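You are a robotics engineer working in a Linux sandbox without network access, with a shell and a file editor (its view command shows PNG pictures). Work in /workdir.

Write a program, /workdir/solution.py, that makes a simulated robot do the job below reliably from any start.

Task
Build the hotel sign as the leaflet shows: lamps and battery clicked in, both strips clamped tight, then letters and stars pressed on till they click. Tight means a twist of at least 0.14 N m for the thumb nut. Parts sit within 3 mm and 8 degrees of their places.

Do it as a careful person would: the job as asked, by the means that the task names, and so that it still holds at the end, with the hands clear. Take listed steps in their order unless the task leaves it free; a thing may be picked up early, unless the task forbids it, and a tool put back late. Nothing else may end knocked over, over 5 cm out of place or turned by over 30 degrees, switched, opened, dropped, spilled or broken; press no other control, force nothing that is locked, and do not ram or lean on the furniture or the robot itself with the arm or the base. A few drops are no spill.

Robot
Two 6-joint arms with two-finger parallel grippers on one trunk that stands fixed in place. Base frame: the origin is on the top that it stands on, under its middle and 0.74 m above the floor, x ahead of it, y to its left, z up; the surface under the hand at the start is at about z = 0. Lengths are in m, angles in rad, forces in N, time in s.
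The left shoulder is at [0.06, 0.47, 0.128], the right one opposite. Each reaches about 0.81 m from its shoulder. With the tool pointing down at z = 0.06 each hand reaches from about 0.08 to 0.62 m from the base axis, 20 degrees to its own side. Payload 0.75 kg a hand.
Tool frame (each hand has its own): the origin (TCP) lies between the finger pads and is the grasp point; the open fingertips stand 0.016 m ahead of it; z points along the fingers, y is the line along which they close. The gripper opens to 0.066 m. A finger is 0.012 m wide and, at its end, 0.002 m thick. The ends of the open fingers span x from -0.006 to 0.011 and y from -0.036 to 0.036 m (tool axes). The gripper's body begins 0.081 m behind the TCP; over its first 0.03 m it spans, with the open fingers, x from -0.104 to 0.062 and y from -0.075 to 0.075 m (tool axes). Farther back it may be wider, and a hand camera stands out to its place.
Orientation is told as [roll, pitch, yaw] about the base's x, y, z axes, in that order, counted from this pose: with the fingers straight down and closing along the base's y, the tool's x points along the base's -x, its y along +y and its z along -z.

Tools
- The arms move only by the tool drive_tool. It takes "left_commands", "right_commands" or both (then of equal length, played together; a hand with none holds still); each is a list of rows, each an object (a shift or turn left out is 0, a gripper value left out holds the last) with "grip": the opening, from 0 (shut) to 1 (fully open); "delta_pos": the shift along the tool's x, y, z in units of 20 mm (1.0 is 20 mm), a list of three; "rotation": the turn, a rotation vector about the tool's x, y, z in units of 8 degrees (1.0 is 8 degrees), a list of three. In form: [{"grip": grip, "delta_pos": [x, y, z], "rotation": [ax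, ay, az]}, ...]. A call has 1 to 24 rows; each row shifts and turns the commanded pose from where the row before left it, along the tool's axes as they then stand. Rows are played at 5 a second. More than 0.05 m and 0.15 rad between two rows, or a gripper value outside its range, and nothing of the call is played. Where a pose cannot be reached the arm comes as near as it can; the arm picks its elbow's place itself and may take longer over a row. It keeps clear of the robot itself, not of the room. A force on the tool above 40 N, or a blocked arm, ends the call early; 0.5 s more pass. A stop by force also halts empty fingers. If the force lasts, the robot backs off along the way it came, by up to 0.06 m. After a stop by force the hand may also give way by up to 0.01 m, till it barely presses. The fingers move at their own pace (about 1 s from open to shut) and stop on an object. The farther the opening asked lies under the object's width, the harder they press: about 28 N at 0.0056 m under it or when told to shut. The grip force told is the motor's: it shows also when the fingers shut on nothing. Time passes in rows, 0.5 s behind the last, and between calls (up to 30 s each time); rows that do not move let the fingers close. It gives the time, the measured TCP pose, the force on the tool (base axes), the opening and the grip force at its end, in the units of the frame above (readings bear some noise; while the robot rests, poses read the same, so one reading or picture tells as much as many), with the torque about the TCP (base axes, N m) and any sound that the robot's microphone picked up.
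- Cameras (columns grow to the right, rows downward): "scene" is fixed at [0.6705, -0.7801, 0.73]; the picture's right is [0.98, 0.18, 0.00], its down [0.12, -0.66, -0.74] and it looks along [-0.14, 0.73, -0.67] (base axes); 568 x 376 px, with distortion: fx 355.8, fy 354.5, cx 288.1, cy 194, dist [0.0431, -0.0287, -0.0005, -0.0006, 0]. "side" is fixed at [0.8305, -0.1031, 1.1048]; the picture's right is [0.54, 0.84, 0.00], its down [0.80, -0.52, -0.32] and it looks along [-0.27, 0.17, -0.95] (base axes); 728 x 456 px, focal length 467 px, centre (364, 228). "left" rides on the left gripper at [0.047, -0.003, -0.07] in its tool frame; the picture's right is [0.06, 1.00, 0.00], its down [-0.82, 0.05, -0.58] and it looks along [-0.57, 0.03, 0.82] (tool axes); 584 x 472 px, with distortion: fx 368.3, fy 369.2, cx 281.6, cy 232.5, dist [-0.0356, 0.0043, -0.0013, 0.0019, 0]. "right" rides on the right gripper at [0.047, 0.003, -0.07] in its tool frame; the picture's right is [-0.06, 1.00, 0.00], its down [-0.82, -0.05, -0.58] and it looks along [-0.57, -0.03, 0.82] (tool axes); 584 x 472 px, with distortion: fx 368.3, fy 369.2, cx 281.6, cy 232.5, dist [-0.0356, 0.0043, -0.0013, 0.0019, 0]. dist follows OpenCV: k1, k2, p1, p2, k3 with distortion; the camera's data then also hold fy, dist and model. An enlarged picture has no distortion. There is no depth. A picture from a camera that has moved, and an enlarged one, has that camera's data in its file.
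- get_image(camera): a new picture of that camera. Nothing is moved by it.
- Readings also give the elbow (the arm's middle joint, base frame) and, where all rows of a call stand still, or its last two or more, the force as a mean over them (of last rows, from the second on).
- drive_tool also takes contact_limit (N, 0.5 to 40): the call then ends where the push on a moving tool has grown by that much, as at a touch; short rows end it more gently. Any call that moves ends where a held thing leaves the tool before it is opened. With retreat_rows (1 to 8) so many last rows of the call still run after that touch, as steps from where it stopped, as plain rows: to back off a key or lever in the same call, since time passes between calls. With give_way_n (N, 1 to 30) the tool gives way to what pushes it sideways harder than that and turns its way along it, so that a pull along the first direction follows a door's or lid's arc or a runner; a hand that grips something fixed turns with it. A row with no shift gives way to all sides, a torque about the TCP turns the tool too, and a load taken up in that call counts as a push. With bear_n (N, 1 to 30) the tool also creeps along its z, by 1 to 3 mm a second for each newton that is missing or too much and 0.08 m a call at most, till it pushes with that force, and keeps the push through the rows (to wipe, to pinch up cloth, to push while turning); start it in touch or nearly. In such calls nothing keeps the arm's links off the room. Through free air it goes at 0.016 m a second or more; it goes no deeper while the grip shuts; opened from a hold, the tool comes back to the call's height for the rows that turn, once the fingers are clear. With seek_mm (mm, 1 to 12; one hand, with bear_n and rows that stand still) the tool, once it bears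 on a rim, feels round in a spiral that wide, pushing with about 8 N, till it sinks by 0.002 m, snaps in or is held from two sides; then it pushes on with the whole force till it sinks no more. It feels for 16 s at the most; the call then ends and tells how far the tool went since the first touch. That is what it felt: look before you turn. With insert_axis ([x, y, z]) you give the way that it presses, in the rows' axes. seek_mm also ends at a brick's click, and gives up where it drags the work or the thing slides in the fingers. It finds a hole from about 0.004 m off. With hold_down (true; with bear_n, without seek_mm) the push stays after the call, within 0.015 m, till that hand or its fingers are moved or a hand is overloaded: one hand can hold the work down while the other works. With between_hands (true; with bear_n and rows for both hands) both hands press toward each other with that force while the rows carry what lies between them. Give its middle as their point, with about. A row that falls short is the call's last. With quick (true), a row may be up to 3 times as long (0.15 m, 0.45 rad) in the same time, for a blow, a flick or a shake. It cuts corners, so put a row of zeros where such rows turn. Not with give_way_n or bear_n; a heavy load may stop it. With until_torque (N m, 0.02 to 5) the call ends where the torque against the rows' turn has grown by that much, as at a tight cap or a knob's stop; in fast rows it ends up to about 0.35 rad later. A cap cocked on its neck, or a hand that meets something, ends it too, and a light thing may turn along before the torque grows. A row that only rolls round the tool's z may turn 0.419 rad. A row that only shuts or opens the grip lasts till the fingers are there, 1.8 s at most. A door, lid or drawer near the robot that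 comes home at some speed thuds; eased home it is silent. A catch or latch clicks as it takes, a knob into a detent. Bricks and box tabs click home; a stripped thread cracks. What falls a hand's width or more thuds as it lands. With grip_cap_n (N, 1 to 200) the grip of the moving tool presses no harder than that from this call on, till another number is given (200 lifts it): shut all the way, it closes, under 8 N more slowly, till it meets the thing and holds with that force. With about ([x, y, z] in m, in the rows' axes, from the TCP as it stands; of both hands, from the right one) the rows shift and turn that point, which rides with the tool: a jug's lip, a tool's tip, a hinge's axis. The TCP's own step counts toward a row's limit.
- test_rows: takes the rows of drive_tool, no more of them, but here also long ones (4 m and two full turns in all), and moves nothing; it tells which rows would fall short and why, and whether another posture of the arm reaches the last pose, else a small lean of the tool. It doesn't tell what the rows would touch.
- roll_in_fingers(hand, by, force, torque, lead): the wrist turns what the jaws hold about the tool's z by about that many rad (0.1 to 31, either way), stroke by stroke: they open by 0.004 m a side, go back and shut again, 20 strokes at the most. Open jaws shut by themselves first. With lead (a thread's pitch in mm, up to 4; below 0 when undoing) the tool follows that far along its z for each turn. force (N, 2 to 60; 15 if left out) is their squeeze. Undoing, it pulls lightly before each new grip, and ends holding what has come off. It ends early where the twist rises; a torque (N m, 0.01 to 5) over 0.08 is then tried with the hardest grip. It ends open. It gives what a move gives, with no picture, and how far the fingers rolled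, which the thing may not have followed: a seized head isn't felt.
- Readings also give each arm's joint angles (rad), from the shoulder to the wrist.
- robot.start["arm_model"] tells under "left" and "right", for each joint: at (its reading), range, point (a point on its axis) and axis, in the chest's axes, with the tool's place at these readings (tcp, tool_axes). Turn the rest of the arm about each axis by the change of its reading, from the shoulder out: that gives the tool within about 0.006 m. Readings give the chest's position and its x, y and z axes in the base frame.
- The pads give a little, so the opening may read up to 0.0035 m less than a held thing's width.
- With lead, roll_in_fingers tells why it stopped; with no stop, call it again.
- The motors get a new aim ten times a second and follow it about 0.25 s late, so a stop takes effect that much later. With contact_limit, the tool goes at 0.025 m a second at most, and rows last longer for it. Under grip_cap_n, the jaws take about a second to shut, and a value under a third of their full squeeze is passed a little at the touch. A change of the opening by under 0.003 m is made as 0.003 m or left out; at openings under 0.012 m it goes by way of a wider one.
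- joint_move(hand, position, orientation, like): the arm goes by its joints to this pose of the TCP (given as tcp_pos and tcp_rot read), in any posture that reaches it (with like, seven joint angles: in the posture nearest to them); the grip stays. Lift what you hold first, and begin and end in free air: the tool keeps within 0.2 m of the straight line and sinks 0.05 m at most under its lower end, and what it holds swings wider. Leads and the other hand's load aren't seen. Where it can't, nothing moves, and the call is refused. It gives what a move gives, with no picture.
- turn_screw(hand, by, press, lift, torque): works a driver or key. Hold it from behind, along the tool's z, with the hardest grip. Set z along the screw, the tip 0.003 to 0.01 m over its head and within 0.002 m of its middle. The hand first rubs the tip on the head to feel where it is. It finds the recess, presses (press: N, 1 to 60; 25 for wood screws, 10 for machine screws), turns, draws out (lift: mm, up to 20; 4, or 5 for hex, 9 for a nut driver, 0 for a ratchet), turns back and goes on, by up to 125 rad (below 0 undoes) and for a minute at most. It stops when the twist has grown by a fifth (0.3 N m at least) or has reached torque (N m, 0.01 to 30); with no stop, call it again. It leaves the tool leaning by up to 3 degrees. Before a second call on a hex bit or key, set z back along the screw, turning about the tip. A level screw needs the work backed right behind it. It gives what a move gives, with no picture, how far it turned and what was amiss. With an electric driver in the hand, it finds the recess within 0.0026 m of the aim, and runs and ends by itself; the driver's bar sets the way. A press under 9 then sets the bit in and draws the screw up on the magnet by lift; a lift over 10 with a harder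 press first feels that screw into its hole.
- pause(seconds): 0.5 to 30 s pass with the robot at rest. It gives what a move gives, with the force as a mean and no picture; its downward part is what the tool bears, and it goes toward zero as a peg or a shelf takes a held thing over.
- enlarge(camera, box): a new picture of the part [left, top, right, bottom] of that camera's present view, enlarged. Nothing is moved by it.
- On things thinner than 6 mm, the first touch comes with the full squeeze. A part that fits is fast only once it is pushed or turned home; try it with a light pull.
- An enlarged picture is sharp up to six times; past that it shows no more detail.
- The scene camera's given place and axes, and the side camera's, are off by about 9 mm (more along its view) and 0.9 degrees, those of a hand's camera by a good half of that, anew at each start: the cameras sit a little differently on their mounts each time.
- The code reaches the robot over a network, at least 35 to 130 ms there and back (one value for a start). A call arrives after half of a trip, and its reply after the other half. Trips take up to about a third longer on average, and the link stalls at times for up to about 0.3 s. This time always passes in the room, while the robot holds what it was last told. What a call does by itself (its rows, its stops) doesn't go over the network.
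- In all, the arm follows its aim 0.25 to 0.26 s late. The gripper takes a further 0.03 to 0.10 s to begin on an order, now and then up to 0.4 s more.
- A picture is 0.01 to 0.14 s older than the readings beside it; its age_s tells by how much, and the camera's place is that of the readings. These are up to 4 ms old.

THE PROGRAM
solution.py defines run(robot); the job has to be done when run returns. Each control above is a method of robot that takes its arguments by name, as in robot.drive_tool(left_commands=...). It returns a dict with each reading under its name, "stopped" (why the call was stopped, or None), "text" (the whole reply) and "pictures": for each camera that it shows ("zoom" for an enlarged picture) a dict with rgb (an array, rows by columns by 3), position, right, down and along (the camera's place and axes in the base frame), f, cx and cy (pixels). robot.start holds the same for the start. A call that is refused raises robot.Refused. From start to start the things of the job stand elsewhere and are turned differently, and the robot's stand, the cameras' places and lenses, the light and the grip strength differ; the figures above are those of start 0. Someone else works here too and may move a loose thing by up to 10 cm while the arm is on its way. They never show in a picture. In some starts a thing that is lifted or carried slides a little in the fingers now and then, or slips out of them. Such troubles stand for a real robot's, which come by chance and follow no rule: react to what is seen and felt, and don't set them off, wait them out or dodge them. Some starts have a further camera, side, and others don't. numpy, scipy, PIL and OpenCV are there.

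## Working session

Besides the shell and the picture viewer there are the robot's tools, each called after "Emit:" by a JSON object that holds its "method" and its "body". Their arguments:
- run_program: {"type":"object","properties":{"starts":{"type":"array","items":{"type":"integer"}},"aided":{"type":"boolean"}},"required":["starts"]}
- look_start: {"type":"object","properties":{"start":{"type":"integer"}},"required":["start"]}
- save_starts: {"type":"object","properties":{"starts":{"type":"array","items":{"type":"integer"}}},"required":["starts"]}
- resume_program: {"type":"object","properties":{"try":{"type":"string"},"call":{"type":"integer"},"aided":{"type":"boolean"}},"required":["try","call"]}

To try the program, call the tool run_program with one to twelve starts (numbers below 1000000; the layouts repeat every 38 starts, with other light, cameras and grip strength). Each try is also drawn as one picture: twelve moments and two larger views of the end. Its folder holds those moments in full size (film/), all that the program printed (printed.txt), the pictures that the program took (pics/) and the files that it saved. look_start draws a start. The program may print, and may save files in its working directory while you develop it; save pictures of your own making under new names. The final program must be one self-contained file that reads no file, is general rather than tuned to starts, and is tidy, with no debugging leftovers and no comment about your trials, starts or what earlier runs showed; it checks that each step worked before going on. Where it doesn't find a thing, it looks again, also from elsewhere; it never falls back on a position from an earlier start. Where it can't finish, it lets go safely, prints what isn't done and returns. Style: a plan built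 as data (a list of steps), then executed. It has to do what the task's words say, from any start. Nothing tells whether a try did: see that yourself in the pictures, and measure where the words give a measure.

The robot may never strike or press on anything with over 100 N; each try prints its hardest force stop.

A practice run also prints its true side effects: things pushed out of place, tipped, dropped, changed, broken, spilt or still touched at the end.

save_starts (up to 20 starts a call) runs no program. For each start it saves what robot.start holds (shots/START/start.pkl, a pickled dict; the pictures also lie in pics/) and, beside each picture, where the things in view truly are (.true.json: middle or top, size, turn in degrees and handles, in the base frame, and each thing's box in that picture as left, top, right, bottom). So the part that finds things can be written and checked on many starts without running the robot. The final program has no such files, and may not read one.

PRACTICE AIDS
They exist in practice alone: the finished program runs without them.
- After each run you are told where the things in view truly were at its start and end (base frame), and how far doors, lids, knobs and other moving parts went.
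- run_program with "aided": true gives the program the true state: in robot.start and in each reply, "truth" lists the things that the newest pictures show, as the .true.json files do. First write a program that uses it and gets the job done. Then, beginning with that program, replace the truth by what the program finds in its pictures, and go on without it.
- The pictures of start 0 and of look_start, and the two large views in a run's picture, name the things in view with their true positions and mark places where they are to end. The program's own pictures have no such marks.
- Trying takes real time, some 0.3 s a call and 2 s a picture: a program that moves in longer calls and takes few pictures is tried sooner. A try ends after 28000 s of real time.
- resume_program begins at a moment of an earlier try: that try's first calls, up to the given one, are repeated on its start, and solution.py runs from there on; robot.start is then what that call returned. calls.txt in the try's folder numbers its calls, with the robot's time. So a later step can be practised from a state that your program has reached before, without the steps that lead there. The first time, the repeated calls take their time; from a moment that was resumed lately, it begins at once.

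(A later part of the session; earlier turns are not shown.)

View /workdir/runs/027_start15/film.png

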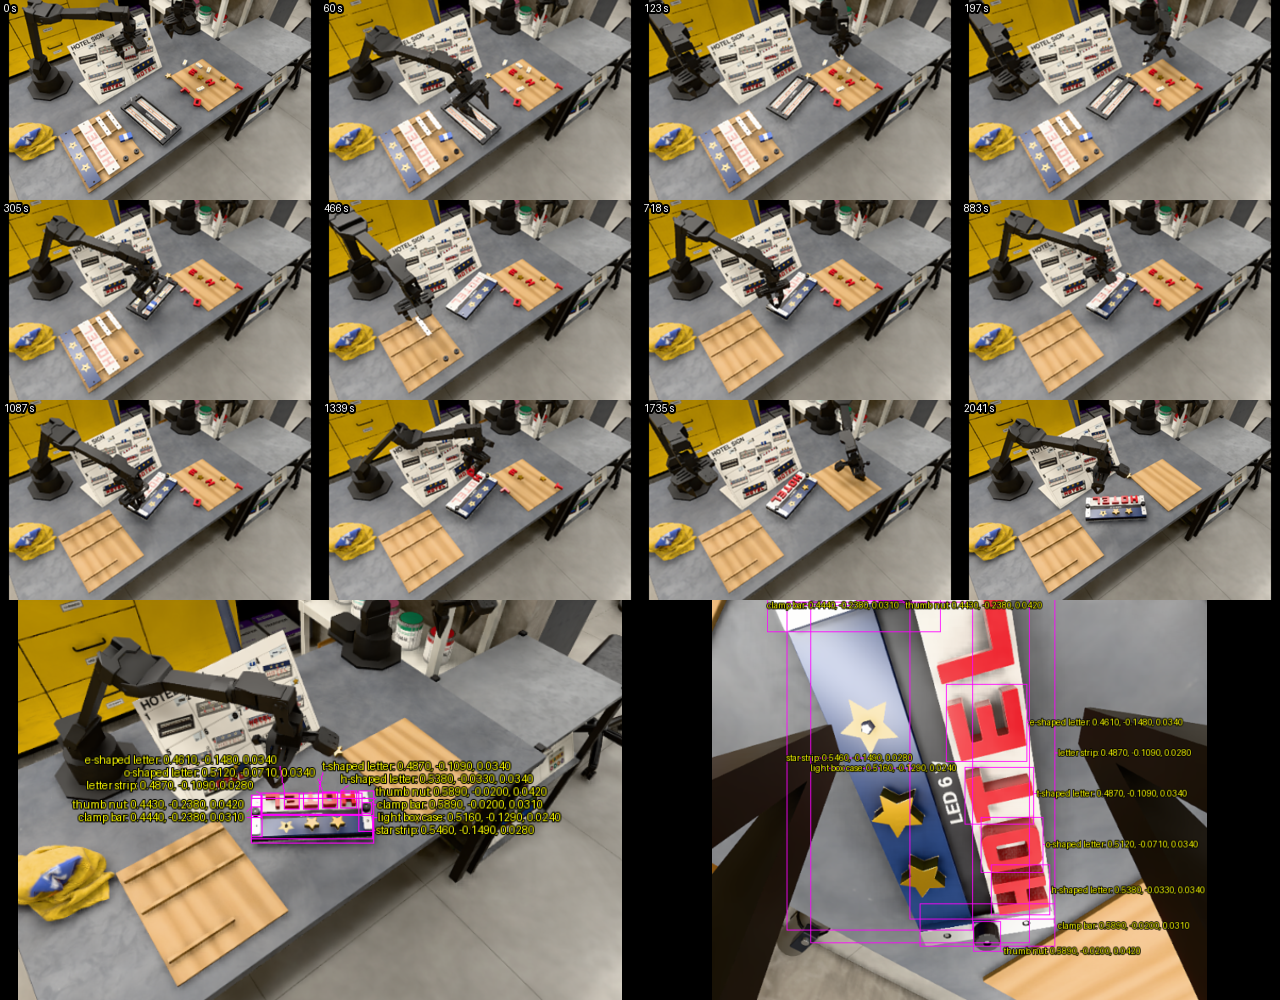

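```bash
cd /workdir && wc -l src/*.py && cat src/e_hand.py
```

```text
   117 src/a_math.py
   132 src/b_shape.py
   230 src/c_view.py
   154 src/d_models.py
   304 src/e_hand.py
   254 src/f_world.py
   184 src/g_scout.py
   386 src/h_plan.py
   485 src/i_build.py
    60 src/j_run.py
  2306 total


# ---------------------------------------------------------------- arms

OPEN, CLEAR = 66 * MM, 0.075
JOINTS = [0, 1, 3, 4, 5, 6]
LOW = np.array([-3.0, -1.0, 0.16, -3.0, 0.25, -3.0])
HIGH = np.array([3.0, 1.39, 2.5, 3.0, 2.17, 3.0])
STIFFNESS, FRICTION = np.array([80.0, 230, 400, 25, 100, 8]), 8.0
CREEP = np.array([[0, 0, -4.7, 0, 0.5, 0], [0, 0, 6.1, 2.2, 3.5, 2.8], [0, 0, -1.3, -1.0, -0.9, -1.2]]) * 0.001
SLACK = np.array([[-2, -45, -10, -2, -4, -3], [2, -6, 2, 2, 4, 3]]) * 0.001


def tool_at(tip, yaw, lean=0.0):
    """The tool's frame with the fingertips at tip; a lean above 0 swings the camera overhead."""
    R = rz(yaw) @ DOWN @ ry(lean)
    return frame(R, np.asarray(tip, float) - R @ TIP)


def above(T, height):
    """The tool drawn back from T: straight up at first, then along its fingers."""
    return shifted(T, UP * height - max(height - 0.03, 0) * T[..., :3, 2] * (1, 1, 0))


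def hovering(T, point):
    """The tool drawn back from T to the height for travelling, with this point still in its camera's view."""
    T = above(T, CLEAR)
    ahead, way = max(apply(inv(T), point)[0] - 0.01, 0), T[:3, 0] * (1, 1, 0)
    return shifted(T, ahead * way / (way @ way))


def gripper_points():
    """Points on the shut gripper, the finger that each rides on, and the margin that it stands for."""
    rows = []
    for z in (15.5, 11, 6, 0, -7, -15, -25, -38, -52, -66):
        back = 15.5 - z
        for x in np.linspace(-1.1 - 0.34 * back, 9.2 + 0.2 * back, 3):
            rows += [(x, k * (2.2 + 0.39 * back), z, k, (back > 12) + 2 * (back > 35)) for k in (-1, 1)]
    rows += [(x, 0, 15.5, k, 0) for x in (-1.1, 9.2) for k in (-1, 1)]
    rows += [(x, y, -81, 0, 4) for x in np.linspace(-104, 62, 8) for y in np.linspace(-75, 75, 7)]
    rows += [(x, y, -58, 0, 3) for x in (40, 52, 64) for y in (-22, -8, 8, 22)]
    rows = np.array(rows)
    return rows[:, :3] * MM, rows[:, 3:4], rows[:, 4].astype(int)


GRIPPER = gripper_points()


class Hand:
    """An arm. q is what its joints read, aim what they were told, and error what has to be
    added to q to give the tool's true pose; lag is how far they stay behind going down and up."""

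    def __init__(self, robot, name):
        self.robot, self.name = robot, name
        model, picture = robot.start["arm_model"][name], robot.start["pictures"][name]
        point, chest = np.array(model["point"]), UP * robot.start["chest position"][2]
        self.shoulder = point[1] + chest
        self.links = norm(point[3] - point[1]), norm(point[5] - point[3]), norm(model["tcp"] - point[5])
        q = self.ik(frame(np.array(model["tool_axes"]).T, model["tcp"] + chest))
        self.zero = q - np.array(model["at"])[JOINTS] * self.signs(q, model)
        self.sign = self.signs(q, model)
        self.heard = ""
        self.read(robot.start)
        self.aim, self.way, self.synced = self.q.copy(), np.zeros(6), False
        self.lag = SLACK.copy()
        self.error, self.side = np.zeros(6), np.sign(self.shoulder[1])
        self.load, self.hold, self.held, self.support, self.parked = None, None, 0.0, 0.0, False
        self.mount = self.find_mount(picture)

    def signs(self, q, model):
        axes = self.jacobian(q)[3:].T @ self.fk(q)[:3, :3].T
        return np.sign((axes * np.array(model["axis"])[JOINTS]).sum(1))

    def find_mount(self, picture):
        """The camera's true place on the gripper, from where the fingers show in its picture."""
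        told = inv(self.tcp) @ View.told(picture)
        view = View(picture, told)
        view.rgb = 16 * np.sqrt(np.maximum(view.rgb, 0))
        fit = view.track(finger_shape(self.width / MM), np.eye(4), carry(spread(6, 0.35), inv(told)))
        return inv(fit.pose) @ told

    def read(self, reply):
        name = self.name
        self.reply = reply
        turn = Rotation.from_euler("xyz", reply[name + "_tcp_rot"]).as_matrix()
        self.tcp = frame(turn @ DOWN, reply[name + "_tcp_pos"])
        self.q = self.zero + self.sign * np.array(reply[name + "_joint angles"])[JOINTS]
        self.width = reply[name + "_width"]
        self.force = np.array(reply.get(name + "_mean force", reply[name + "_force"]))
        self.torque = reply[name + "_moment"][2]
        self.heard += reply.get("heard", "")

    # kinematics

    def ik(self, T):
        a, b, c = self.links
        x, y, z = np.moveaxis(T[..., :3, 3] - c * T[..., :3, 2] - self.shoulder, -1, 0)
        waist, out = np.arctan2(y, x), np.hypot(x, y)
        elbow = np.arccos(np.clip((out ** 2 + z ** 2 - a * a - b * b) / (2 * a * b), -1, 1))
        shoulder = np.arctan2(out, z) - np.arctan2(b * np.sin(elbow), a + b * np.cos(elbow))
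        M = ry(-shoulder - elbow) @ rz(-waist) @ T[..., :3, :3]
        return stack(waist, shoulder, elbow, np.arctan2(M[..., 1, 2], M[..., 0, 2]),
                     np.arccos(np.clip(M[..., 2, 2], -1, 1)), np.arctan2(M[..., 2, 1], -M[..., 2, 0]))

    def fk(self, q):
        a, b, c = self.links
        q = np.moveaxis(q, -1, 0)
        upper = rz(q[0]) @ ry(q[1])
        fore = upper @ ry(q[2])
        R = fore @ rz(q[3]) @ ry(q[4]) @ rz(q[5])
        return frame(R, self.shoulder + a * upper[..., 2] + b * fore[..., 2] + c * R[..., 2])

    def spheres(self, q):
        """Middles and radii of spheres that enclose the arm's links."""
        upper = rz(q[..., 0]) @ ry(q[..., 1])
        elbow = self.shoulder + self.links[0] * upper[..., 2]
        knee = self.shoulder + 0.3 * (upper @ ry(-math.atan2(0.06, 0.3)))[..., 2]
        wrist = elbow + self.links[1] * (upper @ ry(q[..., 2]))[..., 2]
        tool = self.fk(q)
        chain = ((self.shoulder, knee, np.linspace(0.4, 1, 11), 0.034), (knee, elbow, (0.5, 1), 0.05),
                 (elbow, wrist, (0.08, 0.16), 0.045), (elbow, wrist, np.linspace(0.25, 1, 10), 0.036),
                 (wrist, tool[..., :3, 3], (0.15, 0.3, 0.45), 0.04))
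        middles = [a + t * (b - a) for a, b, steps, _ in chain for t in steps]
        return np.stack(middles, -2), np.array([r for _, _, steps, r in chain for _ in steps])

    def jacobian(self, q):
        T = self.fk(q)
        return np.array([offset(T, moved) / 1e-5 for moved in self.fk(q + 1e-5 * np.eye(6))]).T

    def joints_for(self, T):
        return np.clip(self.ik(T) - self.error, LOW, HIGH)

    def strain(self, T):
        """How badly a pose suits the arm: 0 at ease, about 1 nearly stretched, infinite out of reach."""
        exact = self.ik(T)
        q = exact - self.error
        room = np.minimum(np.minimum(q - LOW, HIGH - q).min(-1), exact[..., 2] - 0.15)
        cost = np.maximum(0.9 - exact[..., 2], 0) ** 2 * 3 + np.maximum(0.12 - room, 0) * 8
        return np.where(room > 0, cost, np.inf)

    @property
    def pose(self):
        return self.fk(self.q + self.error)

    @property
    def tip(self):
        return apply(self.pose, TIP)

    # moving

    def jump(self, q):
        """Go by the joints; this also sets anew what they were told."""
        T = self.fk(q)
        reading = np.zeros(7)
        reading[JOINTS] = (q - self.zero) * self.sign
        turn = Rotation.from_matrix(T[:3, :3] @ DOWN).as_euler("xyz")
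        try:
            self.read(self.robot.joint_move(hand=self.name, position=T[:3, 3].tolist(),
                                            orientation=turn.tolist(), like=reading.tolist()))
        except self.robot.Refused:
            return self.play([q])
        self.aim, self.way, self.synced = q.copy(), np.sign(q - self.aim), not self.reply["stopped"]
        return self.reply

    def play(self, aims, grip=None, **options):
        """Send the joints through these aims, in as many rows as that takes."""
        rows, last = [], self.aim
        for aim in aims:
            most = 0.4 if np.array_equal(aim[:5], last[:5]) else 0.13
            for count in range(1, 200):
                poses = self.fk(np.linspace(last, aim, count + 1))
                steps = np.array(list(map(offset, poses, poses[1:])))
                if (np.linalg.norm(steps.reshape(-1, 2, 3), axis=2) < (0.04, most)).all() \
                        and np.abs(aim - last).max() < 0.4 * count:
                    break
            for step in steps:
                step = (step / np.repeat([0.02, 8 * DEG], 3)).round(6).tolist()
                rows.append({"delta_pos": step[:3], "rotation": step[3:]})
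                if grip is not None:
                    rows[-1]["grip"] = float(np.clip(grip / OPEN, 0, 1))
            self.way = np.where(np.abs(aim - last) > 0.0005, np.sign(aim - last), self.way)
            last = aim
        self.aim = np.array(last)
        for i in range(0, len(rows), 24):
            self.read(self.robot.drive_tool(**{self.name + "_commands": rows[i:i + 24]}, **options))
            if self.reply["stopped"]:
                self.aim, self.synced = self.q + self.lag.mean(0), False
                break
        return self.reply

    def glide(self, *poses, step=0.03, grip=None, **options):
        """Move the tool along straight lines through these poses, making up for the joints' friction."""
        before, path = self.q, [self.q]
        for start, end in zip((self.pose,) + poses, poses):
            d = offset(start, end)
            count = math.ceil(max(norm(d[:3]) / step, norm(d[3:]) / 0.1) - 1e-6)
            path += [self.joints_for(start @ nudge(d * (i + 1) / count)) for i in range(count)]
        aims, lag = [], self.aim - self.q
        for a, b in zip(path, path[1:]):
            lag = np.where(np.abs(b - a) * len(path) < 0.001, lag, np.where(b > a, self.lag[1], self.lag[0]))
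            aims.append(b + lag)
        reply = self.play(aims, grip, **options)
        moved = self.q[1] - before[1]
        if self.synced and not options and abs(moved) > 0.003 and moved * (path[-1] - path[-2])[1] > 0:
            way = int(moved > 0)
            self.lag[way, 1] += 0.5 * np.clip(self.aim[1] - self.q[1] - self.lag[way, 1], -0.008, 0.008)
        return reply

    def levers(self, point):
        """How each joint shifts a point that rides with the tool, and turns the tool (base axes)."""
        J, T = self.jacobian(self.q + self.error), self.pose
        turn = T[:3, :3] @ J[3:]
        return np.vstack([T[:3, :3] @ J[:3] - skew(point - T[:3, 3]) @ turn, turn])

    def inch(self, point, shift, turn=0.0):
        """Shift a point that rides with the tool and turn the tool about the upright, by the wrist and,
        for height, the elbow: waist and shoulder stick too much for small steps, so they are left at rest."""
        ways = [0, 1, 2, 5] if abs(shift[2]) > 2 * MM else [0, 1, 5]
        step, lag = np.zeros(6), self.aim - self.q
        step[-len(ways):] = np.linalg.solve(self.levers(point)[ways, -len(ways):], np.r_[shift, 0, 0, turn][ways])
        lag = np.where(np.abs(step) > 0.001, CREEP[0] + CREEP[1] * np.sign(step) + CREEP[2] * self.way + 0.37 * lag, lag)
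        aim = self.q + step + np.r_[self.lag.mean(0)[:2], lag[2:]]
        return self.play([aim, aim])

    def bear(self, point, force, turn):
        """Tell the joints what it takes to meet this force at a point that rides with the tool, and to turn
        the tool about that point. A part of the force goes into the big joints' friction and spares the wrist."""
        J, share = self.levers(point), np.repeat([1, max(1 - FRICTION / norm(force), 0)], 3)
        aim = self.q + self.lag.mean(0) + np.linalg.solve(J, np.r_[0, 0, 0, turn]) - J[:3].T @ force * share / STIFFNESS
        count = math.ceil(norm(offset(self.fk(self.aim), self.fk(aim))[:3]) / 0.01)
        return self.play(list(np.linspace(self.aim, aim, count + 1)[1:]) + [aim] * 3)

    def roll(self, angle, point, **options):
        """Turn the last joint to this angle; the wrist keeps this point of the tool in its place."""
        aims = np.tile(self.aim, (2 + int(abs(angle - self.aim[5]) / 0.125), 1))
        aims[:, 5] = np.linspace(self.aim[5], angle, len(aims))
        swing = apply(self.fk(aims), [point])[:, 0] - apply(self.fk(self.aim), point)
        aims[:, 3:5] -= np.linalg.solve(self.levers(apply(self.pose, point))[:2, 3:5], swing.T[:2]).T
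        return self.play(list(aims[1:]) + [aims[-1]] * 2, **options)

    def grip(self, opening, **options):
        return self.play([self.aim], opening, **options)

    def spread(self):
        if self.width < OPEN - 4 * MM:
            self.grip(OPEN)

    def look(self):
        reply = self.robot.get_image(camera=self.name)
        self.heard += reply.get("heard", "")
        view = View(reply["pictures"][self.name], self.pose @ self.mount)
        front, back, heel, ridge = np.array(FINGER) + (0, self.width / MM / 2, 0)
        outline = np.array([ridge + (ridge - front) * 0.6, front, back, heel + (heel - back) * 0.5])
        for k in (-1, 1):
            uv, side = view.pixels(outline * (MM, k * MM, MM), self.pose), view.c[0] + k * 2000
            cv2.fillPoly(view.free, [np.round(np.vstack([uv, (side, 2000), (side, uv[0, 1])])).astype(np.int32)], 0)
        view.free = cv2.erode(view.free, np.ones((5, 5)))
        return view


class Calibration:
    """Learns the errors of both arms' joints from their views of the case, which lies level."""

    def __init__(self, hands):
        self.state, self.doubt, self.known = np.zeros(15), np.zeros((15, 15)), False
        self.part = {hand: slice(6 * i, 6 * i + 6) for i, hand in enumerate(hands)}
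        self.last = {hand: hand.q for hand in hands}
        for hand, own in self.part.items():
            hand.error = self.state[own]
            J = hand.jacobian(hand.ik(tool_at((0.42, 0.55 * hand.shoulder[1], 0.05), 0)))[:3]
            self.doubt[own, own] = np.linalg.inv(np.eye(6) / (3 * DEG) ** 2 + J.T @ J / (6 * MM) ** 2)

    def learn(self, hand, view, fit, moved):
        """Take in one fit of the case, set the view's camera right and return the case's pose."""
        seen, own = inv(view.camera) @ fit.pose, self.part[hand]
        self.doubt[own, own] += np.eye(6) * (0.0008 + 0.004 * norm(hand.q - self.last[hand])) ** 2
        self.doubt[12:, 12:] += np.diag(moved * np.array([MM, MM, DEG / 3])) ** 2
        self.last[hand], noise = hand.q, 6 * fit.cov + spread(0.3, 0.15)

        def miss(x):
            return offset(hand.fk(hand.q + x[own]) @ hand.mount @ seen, flat(x[12], x[13], 0, x[14]))

        for fresh in (not self.known, True):
            start, doubt = self.state.copy(), self.doubt.copy()
            if fresh:
                start[12:], doubt[12:], doubt[:, 12:] = np.r_[fit.pose[:2, 3], yaw_of(fit.pose)], 0, 0
                doubt[12:, 12:] = np.diag([0.1, 0.1, 1.0]) ** 2
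            x = start
            for _ in range(3):
                r = miss(x)
                H = np.array([(miss(x + 1e-5 * e) - r) / 1e-5 for e in np.eye(15)]).T
                r = r + H @ (start - x)
                S = np.linalg.inv(H @ doubt @ H.T + noise)
                x = start - doubt @ H.T @ S @ r
            if r @ S @ r < 25:
                self.state[:], self.doubt, self.known = x, doubt - doubt @ H.T @ S @ H @ doubt, True
                break
        view.camera = hand.pose @ hand.mount
        return view.camera @ seen

    def unsure(self, hand, T):
        """Covariance of the pose T of a thing at rest as this hand's camera will find it."""
        J, own = hand.jacobian(hand.q + hand.error), self.part[hand]
        return carry(J @ self.doubt[own, own] @ J.T, inv(hand.pose) @ T)
```

```bash
cd /workdir && cat src/i_build.py
```

```text
# ---------------------------------------------------------------- handling the parts

# How far above its seat a part first meets its pegs, how far it is lowered from there, and below
# which height it is surely on them (mm).
ENTRY = {"lamp": (6.4, 3, 3.7), "battery": (6.4, 3, 3.7), "letter strip": (13, 7, 6), "star strip": (13, 7, 6),
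         "bar": (20, 7, 6), "nut": (12, 6, 8.5), "star": (6.7, 3, 4.3), **dict.fromkeys(OUTLINES, (7, 3, 4.3))}
THUMB = {"O": [(-12, 0), (12, 0)], "E": [(-12, 0), (-12, 0)], "L": [(-12, 5), (3, -15)]}
FEELING = np.vstack([np.zeros((3, 2)), ring(0, 0, 1.2, 6)[[0, 3, 1, 4, 2, 5]], np.zeros(2)]) * MM
PAD = frame(p=UP * 3.5 * MM - TIP)
STILL = spread((0.5, 0.3, 0.5), (0.5, 1, 0.5))
SLID = spread((3, 1.2, 3), (2, 7, 2.5))
NEAR = spread((1.5, 1.5, 1.5), (0.5, 0.5, 0.6))
SPINDLE = TIP - (0.5 * MM, 0, 0)
SNUG, TIGHT = 0.17, 0.27


class Builder(Planner):
    """The skills. Each checks its result and raises Trouble if that isn't as it should be."""

    def __init__(self, robot):
        super().__init__(robot)
        self.scene, self.trying = np.zeros(3), []

    # seeing from near by

    def see_thing(self, view, thing):
        fit = self.world.settle(view, thing.kind, thing.pose, spread((4, 4, 2.5), (0.5, 0.5, 2)))
        if fit.support < 0.55 or fit.share < 0.2:
            self.world.things.remove(thing)
            raise Trouble(f"the {thing.kind} isn't where it was")
        before, thing.pose = thing.pose, fit.pose
        return offset(before, fit.pose)

    def see_stance(self, thing):
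        """From above, a thing on its side looks alike either way round; so look at its top or its underside."""
        hand, face = self.nearer(thing.middle), thing.pose[:3, 2]
        x, y, _ = face * np.sign(face @ (thing.middle - hand.shoulder))
        for view in self.peek(hand, thing.middle, 0.17, 45 * DEG, math.atan2(y, x)):
            poses = thing.pose, thing.pose @ frame(ry(math.pi), UP * thing.shape.top)
            fit = max((view.track(SHAPES[thing.kind], T, spread(3, 2)) for T in poses), key=lambda f: f.support)
            thing.pose = fit.pose

    def check_load(self, hand):
        if hand.width < hand.held - 3 * MM:
            raise Trouble(f"the {hand.load.kind} has slipped out of the fingers")

    def see_load(self, hand, doubt=STILL):
        """Find how the part lies in the fingers; gives the picture with that part blanked out."""
        self.check_load(hand)
        view, load = hand.look(), hand.load
        fit = view.track(load.shape, hand.pose @ hand.hold, carry(doubt, PAD @ hand.hold))
        if fit.support < max(0.55, hand.support - 0.1):
            slid = view.track(load.shape, hand.pose @ hand.hold, carry(doubt + 2 * SLID, PAD @ hand.hold), 5)
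            fit = slid if slid.support > fit.support + 0.08 else fit
        if fit.support < 0.4:
            raise Trouble(f"the {load.kind} can't be made out in the fingers")
        hand.hold, hand.support, load.pose = inv(hand.pose) @ fit.pose, fit.support, fit.pose
        view.hide(load.hull(view))
        return view

    def see_seat(self, hand, view, kind, seat, anew=False):
        """The frame of a seat, from the case and, for what goes on a strip, from that strip."""
        case = self.see_case(hand, view, NEAR * (4 if anew else 1), anew=anew)
        if case is None:
            raise Trouble("the case can't be made out")
        base = "star strip" if kind == "star" else "letter strip" if kind in OUTLINES else None
        if base:
            for other, place in self.world.built:
                if place[2, 3] > (RIM + 2) * MM:
                    view.hide(Thing(other, case @ place).hull(view))
            place = dict(self.world.built)[base]
            fit = view.fit(SHAPES[base], case @ place, spread((0.7, 0.7, 0.3), (0.1, 0.1, 0.2)), (4, 3, 2))
            case = fit.pose @ flat(0, -np.sign(place[1, 3]) * ROW * MM, -RIM * MM)
        return case @ seat

    def sight(self, hand, seat, anew=False):
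        return self.see_seat(hand, self.see_load(hand), hand.load.kind, seat, anew)

    # taking and putting down

    def come_down(self, hand, T, opening):
        hand.glide(T, grip=opening, step=0.015)
        for _ in range(3):
            miss = apply(T, TIP) - hand.tip
            if hand.reply["stopped"] or norm(miss[:2]) < 1.3 * MM and abs(miss[2]) < 2 * MM:
                break
            hand.inch(hand.tip, miss)
        if hand.reply["stopped"] or hand.tip[2] > apply(T, TIP)[2] + 5 * MM:
            raise Trouble("the fingers met something on their way down")

    def pick(self, thing, seat):
        """Take a thing in the way that suits its seat best, and give the hand that has it."""
        self.scene, sure = thing.middle, False
        for k in range(6):
            if tilt_of(thing.pose) > TOPPLED and not sure:
                sure = True
                self.see_stance(thing)
            hand, T, opening = self.route(thing, seat)
            if not hand:
                if k:
                    raise OutOfReach(f"no way is seen to bring the {thing.kind} to its place")
                for view in self.peek(self.nearer(thing.middle), thing.middle, 0.17, 20 * DEG):
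                    self.see_thing(view, thing)
                continue
            grip, self.trying = inv(thing.pose) @ T, [T]
            self.travel(hand, hovering(T, thing.middle))
            hand.spread()
            change = self.see_thing(hand.look(), thing)
            if norm(change[:3]) < 8 * MM and norm(change[3:]) < 6 * DEG:
                hand.glide(above(thing.pose @ grip, 0.028))
                T, before = thing.pose @ grip, thing.middle
                change = self.see_thing(hand.look(), thing)
                if norm(change[:2]) < 3.5 * MM and norm(change[3:]) < 30 * DEG:
                    break
        else:
            raise Trouble(f"the {thing.kind} doesn't lie as it seemed to")
        T = thing.pose @ grip if norm(change[3:]) < 5 * DEG else shifted(T, thing.middle - before)
        if opening < hand.width - 0.01:
            hand.grip(opening)
        self.come_down(hand, T, opening)
        hand.load, hand.hold, hand.support, thing.origin = thing, inv(hand.pose) @ thing.pose, 0.0, thing.pose
        hand.grip(0)
        hand.held = max(hand.width, 8 * MM, min(g[4] for g in GRIPS[thing.kind]) * MM / 2)
        self.check_load(hand)
        self.rise(hand, 0.11 if thing.kind in RAILED[:2] else CLEAR)
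        askew = not np.isfinite(firmness(thing.kind, grip[None])[0])
        self.see_load(hand, SLID + askew * spread(1, (8, 4, 15)))
        self.trying = []
        return hand

    def let_go(self, hand):
        """Open the fingers as far as there is room for, and draw the hand back."""
        thing, hand.load = hand.load, None
        openings = np.minimum(hand.width + np.array([16, 12, 8, 5]) * MM, OPEN)
        over, _ = self.world.relief(thing).gaps(hand, np.tile(above(hand.pose, 2 * MM), (4, 1, 1)), openings)
        hand.grip(openings[np.argmax(np.r_[over[1][:3] >= 0, True])])
        if thing:
            thing.pose = hand.pose @ hand.hold
        self.rise(hand)

    def put(self, hand, pose):
        thing, T = hand.load, pose @ inv(hand.hold)
        self.travel(hand, above(T, CLEAR))
        self.check_load(hand)
        self.scene = pose[:3, 3]
        if self.on_case(pose[:3, 3]):
            view, place = hand.look(), inv(self.case.pose) @ T
            view.hide(Thing(thing.kind, hand.pose @ hand.hold).hull(view))
            case = self.see_case(hand, view, NEAR * 4)
            T = T if case is None else case @ place
        hand.glide(above(T, 0.03), above(T, 0.012))
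        miss = apply(above(T, 0.012), TIP) - hand.tip
        if norm(miss[:2]) > 1.5 * MM:
            hand.inch(hand.tip, miss)
        hand.glide(above(T, -MM), step=0.004)
        self.let_go(hand)
        thing.pose = level(thing.pose, self.world.floor(thing.kind, level(thing.pose)))

    def on_case(self, point):
        return self.case.shape.height_at(apply(inv(self.case.pose), point)) > 0

    def fetch(self, kind, seat):
        """Get a part of this kind into a hand that can set it in; gives that hand and the seat as
        turned to suit it. On the way the part may be put down and taken anew."""
        if not self.world.of(kind):
            self.hunt(kind, self.home(kind), 40)
        if not self.world.of(kind):
            raise Trouble(f"no {kind} is to be found")
        thing = min(self.world.of(kind), key=lambda t: (
            not self.on_case(t.middle), t.misses, min(ease.grip(t.middle) for ease in self.ease.values())))
        thing.misses += 1
        for _ in range(4):
            hand = self.pick(thing, self.case.pose @ seat)
            _, _, pose, turn = self.onward(hand, thing, inv(hand.hold)[None], np.array([hand.width]), np.zeros(1),
                                           self.case.pose @ seat, 1.0)
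            if turn is not None:
                return hand, seat @ turn
            if pose is None:
                raise Trouble(f"the {kind} lies badly in the fingers")
            self.put(hand, pose)
        raise OutOfReach(f"the {kind} doesn't get into a hand that reaches its place")

    # setting in

    def heights(self, thing, target):
        """How far the lowest and the highest corner of a part's underside are over its seat."""
        x, y = every(*np.array([thing.shape.low, thing.shape.high]).T * 0.7)
        z = apply(inv(target) @ thing.pose, stack(x, y, 0.0))[:, 2]
        return z.min(), z.max()

    def aim(self, hand, seat, target, height, aside):
        """Bring the part square over its seat, its lowest corner at this height; gives the seat's frame as seen then."""
        thing = hand.load
        for _ in range(5):
            thing.pose = hand.pose @ hand.hold
            miss = apply(target, np.r_[aside, 0]) - thing.pose[:3, 3]
            miss[2] = height - self.heights(thing, target)[0]
            turn = -yaw_of(inv(target) @ thing.pose) * (thing.kind != "nut")
            if norm(miss[:2]) + abs(turn) * norm(thing.shape.high) * 0.7 < 0.8 * MM and abs(miss[2]) < 2.5 * MM:
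                break
            hand.inch(thing.pose[:3, 3], miss, turn)
            target = self.sight(hand, seat)
        return target

    def lower(self, hand, seat, target, height):
        """Lower the part straight toward this height over its seat; gives the seat's frame as seen then."""
        thing = hand.load
        thing.pose = hand.pose @ hand.hold
        miss = target[:3, 3] - thing.pose[:3, 3]
        hand.inch(thing.pose[:3, 3], np.r_[miss[:2], height - self.heights(thing, target)[1]])
        return self.sight(hand, seat)

    def enter(self, hand, seat):
        """Thread the held part onto its pegs, pressing if it is one that clicks; gives the seat's frame."""
        thing, bias = hand.load, np.zeros(2)
        top, depth, down = np.array(ENTRY[thing.kind]) * MM
        self.travel(hand, above(self.case.pose @ seat @ inv(hand.hold), CLEAR))
        self.scene = apply(self.case.pose, seat[:3, 3])
        target = self.sight(hand, seat, anew=True)
        for attempt, feeling in enumerate(FEELING):
            askew = tilt_of(inv(target) @ thing.pose) > 3 * DEG or np.ptp(self.heights(thing, target)) > 4 * MM
            for height in (top + 0.02, top + 0.007) if askew or not attempt else ():
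                T = above(target @ inv(hand.hold), height)
                if not np.isfinite(hand.strain(T)):
                    raise Trouble(f"the place of the {thing.kind} is no longer within reach")
                hand.glide(T, step=0.015)
                target = self.sight(hand, seat)
            if not np.isfinite(firmness(thing.kind, inv(hand.hold)[None], 3)[0]):
                raise Trouble(f"the {thing.kind} has slid in the fingers")
            aside = bias + feeling
            target = self.aim(hand, seat, target, top + 0.004, aside)
            target = self.lower(hand, seat, shifted(target, target[:3, :2] @ aside), top - depth)
            if thing.kind not in LAID:
                square = norm((inv(target) @ thing.pose)[:2, 3] - aside) < 1.6 * MM
                most = min(26 + 3 * attempt, 37) if thing.kind in ("lamp", "battery") else 26
                self.press_held(hand, target, most if square else 13)
                if "snap" in hand.heard:
                    return target
            elif self.heights(thing, target)[1] < top - 2 * MM:
                hand.glide(above(target @ inv(hand.hold), down - 5 * MM), step=0.005)
            target = self.sight(hand, seat)
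            if self.heights(thing, target)[1] < down:
                return target
            bias = self.misjudged(hand, target)
            target = self.lower(hand, seat, target, top + 0.005)
        raise Trouble(f"the {thing.kind} doesn't go on")

    def misjudged(self, hand, target):
        """A part that stands level on top of its pegs is at a known height. If it is seen at another, its
        distance from the camera is misjudged, and so it is seen this far beside its true place."""
        seen = inv(target) @ hand.load.pose
        ray = seen[:3, 3] - (inv(target) @ hand.pose @ hand.mount)[:3, 3]
        error = np.clip(seen[2, 3] - ENTRY[hand.load.kind][0] * MM, -1.5 * MM, 2 * MM)
        return error * ray[:2] / ray[2] * (tilt_of(seen) < 4 * DEG)

    def press(self, hand, point, stuck=lambda force: False):
        """Push a point of the tool down, harder and harder till the click, and keep the tool from tipping."""
        upright, extra, firmer = hand.pose[:3, :3], np.zeros(3), np.zeros(3)
        for force in (13, 20, 26, 32, 37, 44):
            if "snap" in hand.heard or hand.reply["stopped"] or stuck(force):
                break
            tipped = rlog(upright @ hand.pose[:3, :3].T)
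            firmer += 0.5 * tipped
            hand.bear(apply(hand.pose, point), UP * force + extra, tipped + firmer)
            extra += 0.6 * (UP * force - hand.force)
        hand.bear(apply(hand.pose, point), UP * 4, rlog(upright @ hand.pose[:3, :3].T) * ("snap" not in hand.heard))

    def press_held(self, hand, target, most):
        """Press the held part down, with more than this force only if it has begun to go onto its pegs."""
        def stuck(force):
            hand.load.pose = hand.pose @ hand.hold
            return force > (37 if self.heights(hand.load, target)[1] < ENTRY[hand.load.kind][2] * MM else most)

        self.press(hand, TIP, stuck)

    def thumb(self, hand, thing, seat, spot):
        """Press on the top of a part that is on its pegs, with the lower edge of the shut fingertips."""
        target = self.see_laid(hand, thing, seat, 5.5 * MM)
        R, spot = (target @ inv(hand.hold))[:3, :3], np.r_[np.array(spot) * MM, thing.shape.top]
        edge = TIP + (np.clip(-R[2, 0] / (6 * DEG), -1, 1) * 5 * MM, 0, 0)
        hand.glide(frame(R, apply(thing.pose, spot) + UP * 0.02 - R @ edge), grip=32 * MM)
        self.see_laid(hand, thing, seat, 5.5 * MM)
        hand.grip(0)
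        hand.glide(frame(R, apply(thing.pose, spot) + UP * 5 * MM - R @ edge), step=0.008)
        for _ in range(4):
            point = apply(hand.pose, edge)
            miss = apply(thing.pose, spot) + UP * 2 * MM - point
            if norm(miss * (1, 1, 0.5)) < 1.2 * MM:
                break
            hand.inch(point, miss)
        self.press(hand, edge)
        self.rise(hand)

    def keep(self, thing, seat):
        self.world.things.remove(thing)
        self.expected[thing.kind] -= 1
        self.world.build(self.world.built + [(thing.kind, seat)])

    # the steps

    def see_laid(self, hand, thing, seat, most):
        """Check that a part that was let go lies at most this high over its seat; gives the seat's frame."""
        if hand.width < 30 * MM or thing.kind in LAID:
            hand.spread()
        view, loose = hand.look(), spread((1, 1, 3), (1, 1, 0.5))
        fit = view.track(thing.shape, self.case.pose @ above(seat, max(most - 4 * MM, 0)), NEAR + loose)
        thing.pose = fit.pose
        view.hide(thing.hull(view))
        camera, target = view.camera, self.see_seat(hand, view, thing.kind, seat)
        thing.pose = view.camera @ inv(camera) @ fit.pose
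        if fit.support < 0.5 or norm((inv(target) @ thing.pose)[:2, 3]) > 2.5 * MM or self.heights(thing, target)[1] > most:
            raise Trouble(f"the {thing.kind} hasn't come down on its seat")
        return target

    def click(self, kind, seat):
        hand, seat = self.fetch(kind, seat)
        thing, hand.heard = hand.load, ""
        self.enter(hand, seat)
        self.let_go(hand)
        for spot in THUMB.get(kind, [(0, 0)] * 2) * 2:
            if "snap" not in hand.heard:
                self.thumb(hand, thing, seat, spot)
        if "snap" not in hand.heard:
            self.see_laid(hand, thing, seat, 1.3 * MM)
        self.keep(thing, seat)

    def lay(self, kind, seat):
        hand, seat = self.fetch(kind, seat)
        thing = hand.load
        self.enter(hand, seat)
        self.let_go(hand)
        off = inv(self.see_laid(hand, thing, seat, (9 if kind == "nut" else 4.5) * MM)) @ thing.pose
        self.keep(thing, seat @ (flat(0, 0, off[2, 3]) if kind == "nut" else level(off, 0)))

    def see_nut(self, hand, seat):
        """Where the fingertips should be to turn the nut, and how high the nut stands over its seat."""
        view, (_, last) = hand.look(), self.world.built[-1]
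        nut = Thing("nut", self.case.pose @ last)
        nut.pose = view.track(nut.shape, nut.pose, NEAR + spread((0.5, 0.5, 1.5), 0)).pose
        view.hide(nut.hull(view))
        camera, target = view.camera, self.see_seat(hand, view, "nut", seat)
        height = (inv(target) @ view.camera @ inv(camera) @ nut.pose)[2, 3]
        self.world.build(self.world.built[:-1] + [("nut", above(seat, max(height, 0)))])
        return target[:3, 3] + UP * NUT_GRIP, height

    def tighten(self, kind, seat):
        relief = self.world.relief()
        hand = min(self.hands, key=lambda h: self.spindle(h, self.case.pose @ seat, relief)[1])
        q, cost = self.spindle(hand, self.case.pose @ seat, relief)
        if not np.isfinite(cost):
            raise OutOfReach("no hand can turn the nut where it is")
        self.scene = apply(self.case.pose, seat[:3, 3])
        (first, last), upright = q[[0, -1], 5] - hand.error[5], hand.fk(q[0])
        self.travel(hand, above(upright, 0.06))
        hand.spread()
        self.see_seat(hand, hand.look(), "case", np.eye(4), anew=True)
        for height in (0.025, 0.002):
            goal, R = self.see_nut(hand, seat)[0], upright[:3, :3]
            hand.glide(frame(R, goal + UP * height - R @ SPINDLE), grip=32 * MM, step=0.015)
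        for _ in range(math.ceil(70 / (last - first))):
            for _ in range(3):
                goal, height = self.see_nut(hand, seat)
                point = apply(hand.pose, SPINDLE)
                if norm((goal - point) * (1, 1, 0.55)) < 1.4 * MM:
                    break
                hand.inch(point, goal - point)
            hand.grip(0)
            tight = self.twist(hand, last)
            hand.grip(32 * MM)
            if tight:
                self.rise(hand)
                if height > 2.5 * MM:
                    raise Trouble("the nut is stiff but not down")
                return self.world.build(self.world.built[:-1] + [("nut", seat)])
            for _ in range(3):
                if hand.tip[2] < goal[2] - 3.5 * MM:
                    hand.inch(hand.tip, UP * (goal[2] - hand.tip[2]))
            hand.roll(first, SPINDLE)
        raise Trouble("the nut doesn't come tight")

    def check_nut(self, hand):
        if abs(hand.width - 21 * MM) > 3 * MM:
            raise Trouble("the fingers have no hold of the nut")

    def twist(self, hand, last):
        """Turn the nut till the wrist is at its end or it is tight, which is then told."""
        self.check_nut(hand)
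        hand.roll(last, SPINDLE, until_torque=SNUG)
        for _ in range(20):
            self.check_nut(hand)
            if hand.torque > TIGHT or hand.q[5] > last - 0.1:
                break
            hand.roll(hand.q[5] + 0.2, SPINDLE)
        tight = hand.torque > TIGHT
        if hand.torque > 0.1:
            hand.roll(hand.q[5], SPINDLE)
        return tight

    def bring(self, jobs, *later, shunned=()):
        """Drag the case to where the hands reach the places of these parts with ease."""
        for k in range(8):
            drag = self.case_drag(jobs, list(later), shunned, 0.5 + 0.5 * k)
            if not drag:
                return
            self.drag(*drag)

    def drag(self, hand, hold, width, path):
        start, opening = self.case.pose, min(width + 12 * MM, OPEN)
        self.scene = start[:3, 3]
        self.travel(hand, above(start @ hold, CLEAR))
        hand.spread()
        case = self.see_seat(hand, hand.look(), "case", np.eye(4), anew=True)
        if apart(start, case) > 0.015:
            return
        hand.glide(above(case @ hold, 0.028), grip=opening)
        self.come_down(hand, self.see_seat(hand, hand.look(), "case", np.eye(4)) @ hold, opening)
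        hold = inv(self.case.pose) @ hand.pose
        hand.grip(0)
        behind = np.zeros(3)
        for part in np.array_split(path, math.ceil(len(path) / 5)) + [path[-1:]]:
            if abs(hand.width - width) > 5 * MM or hand.reply["stopped"] or apart(self.case.pose, path[-1]) < 4 * MM:
                break
            hand.glide(*shifted(part @ hold, behind + UP * 1.5 * MM), step=0.016)
            behind += (apply(part[-1] @ hold, TIP) - hand.tip) * (1, 1, 0)
            self.case.pose = level(hand.pose @ inv(hold), 0)
            self.see_case(hand, hand.look(), spread((2, 2, 1), (0.3, 0.3, 4)), 100, anew=False)
            if apart(self.case.pose, part[-1]) > 0.025:
                break
        hand.grip(min(hand.width + 12 * MM, OPEN))
        self.rise(hand)
        self.look_at_case(hand)

    def look_at_case(self, hand):
        for slant in (25, 40, 10):
            for view in self.peek(hand, self.case.pose[:3, 3], 0.25, slant * DEG):
                if self.see_case(hand, view, spread((5, 5, 1), (0.3, 0.3, 5)), 20) is not None:
                    return
        raise Trouble("the case can't be made out")

    def clear(self):
        for hand in self.hands:
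            self.park(hand)

    # after trouble

    def set_aside(self, hand):
        """Put down what a hand holds: on a free spot, where it came from, or else right below the hand."""
        thing = hand.load
        if hand.width > hand.held - 3 * MM:
            self.rise(hand)
            relief = self.world.relief(thing)
            _, _, pose, _ = self.onward(hand, thing, inv(hand.hold)[None], np.array([hand.width]), np.zeros(1), None)
            for pose in [pose] * (pose is not None) + [thing.origin]:
                free = (relief.height(apply(pose, thing.shape.point), 1) < pose[2, 3] + 5 * MM).all()
                if free and np.isfinite(relief.cost(hand, above(pose, 3 * MM) @ inv(hand.hold), hand.width)):
                    return self.put(hand, pose)
            P = np.vstack([apply(hand.pose @ hand.hold, thing.shape.point), hand.tip])
            hand.glide(shifted(hand.pose, -UP * (P[:, 2] - relief.height(P, 1)).min()), step=0.008)
        self.scene = hand.tip
        self.let_go(hand)
        self.world.things.remove(thing)

    def recover(self):
        """Empty the hands and look again at the case and at the place where things went wrong."""
        self.failed, self.trying = self.failed + self.trying, []
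        for hand in self.hands:
            if hand.load:
                self.set_aside(hand)
            elif hand.tip[2] < CLEAR - 0.01:
                self.let_go(hand)
        if not self.world.of("case"):
            return
        self.look_at_case(self.nearer(self.case.middle))
        hand = self.nearer(self.scene)
        for distance, slant in ((0.27, 27), (0.22, 5), (0.22, 40)):
            for view in self.peek(hand, self.scene * (1, 1, 0), distance, slant * DEG):
                self.world.check(view)
                self.find_all([view], anywhere=True)
            if not any(n > 0 for kind, n in self.missing().items() if kind not in FURNITURE):
                return
        for kind in self.expected:
            if kind not in FURNITURE:
                self.hunt(kind, self.scene, 6)
```

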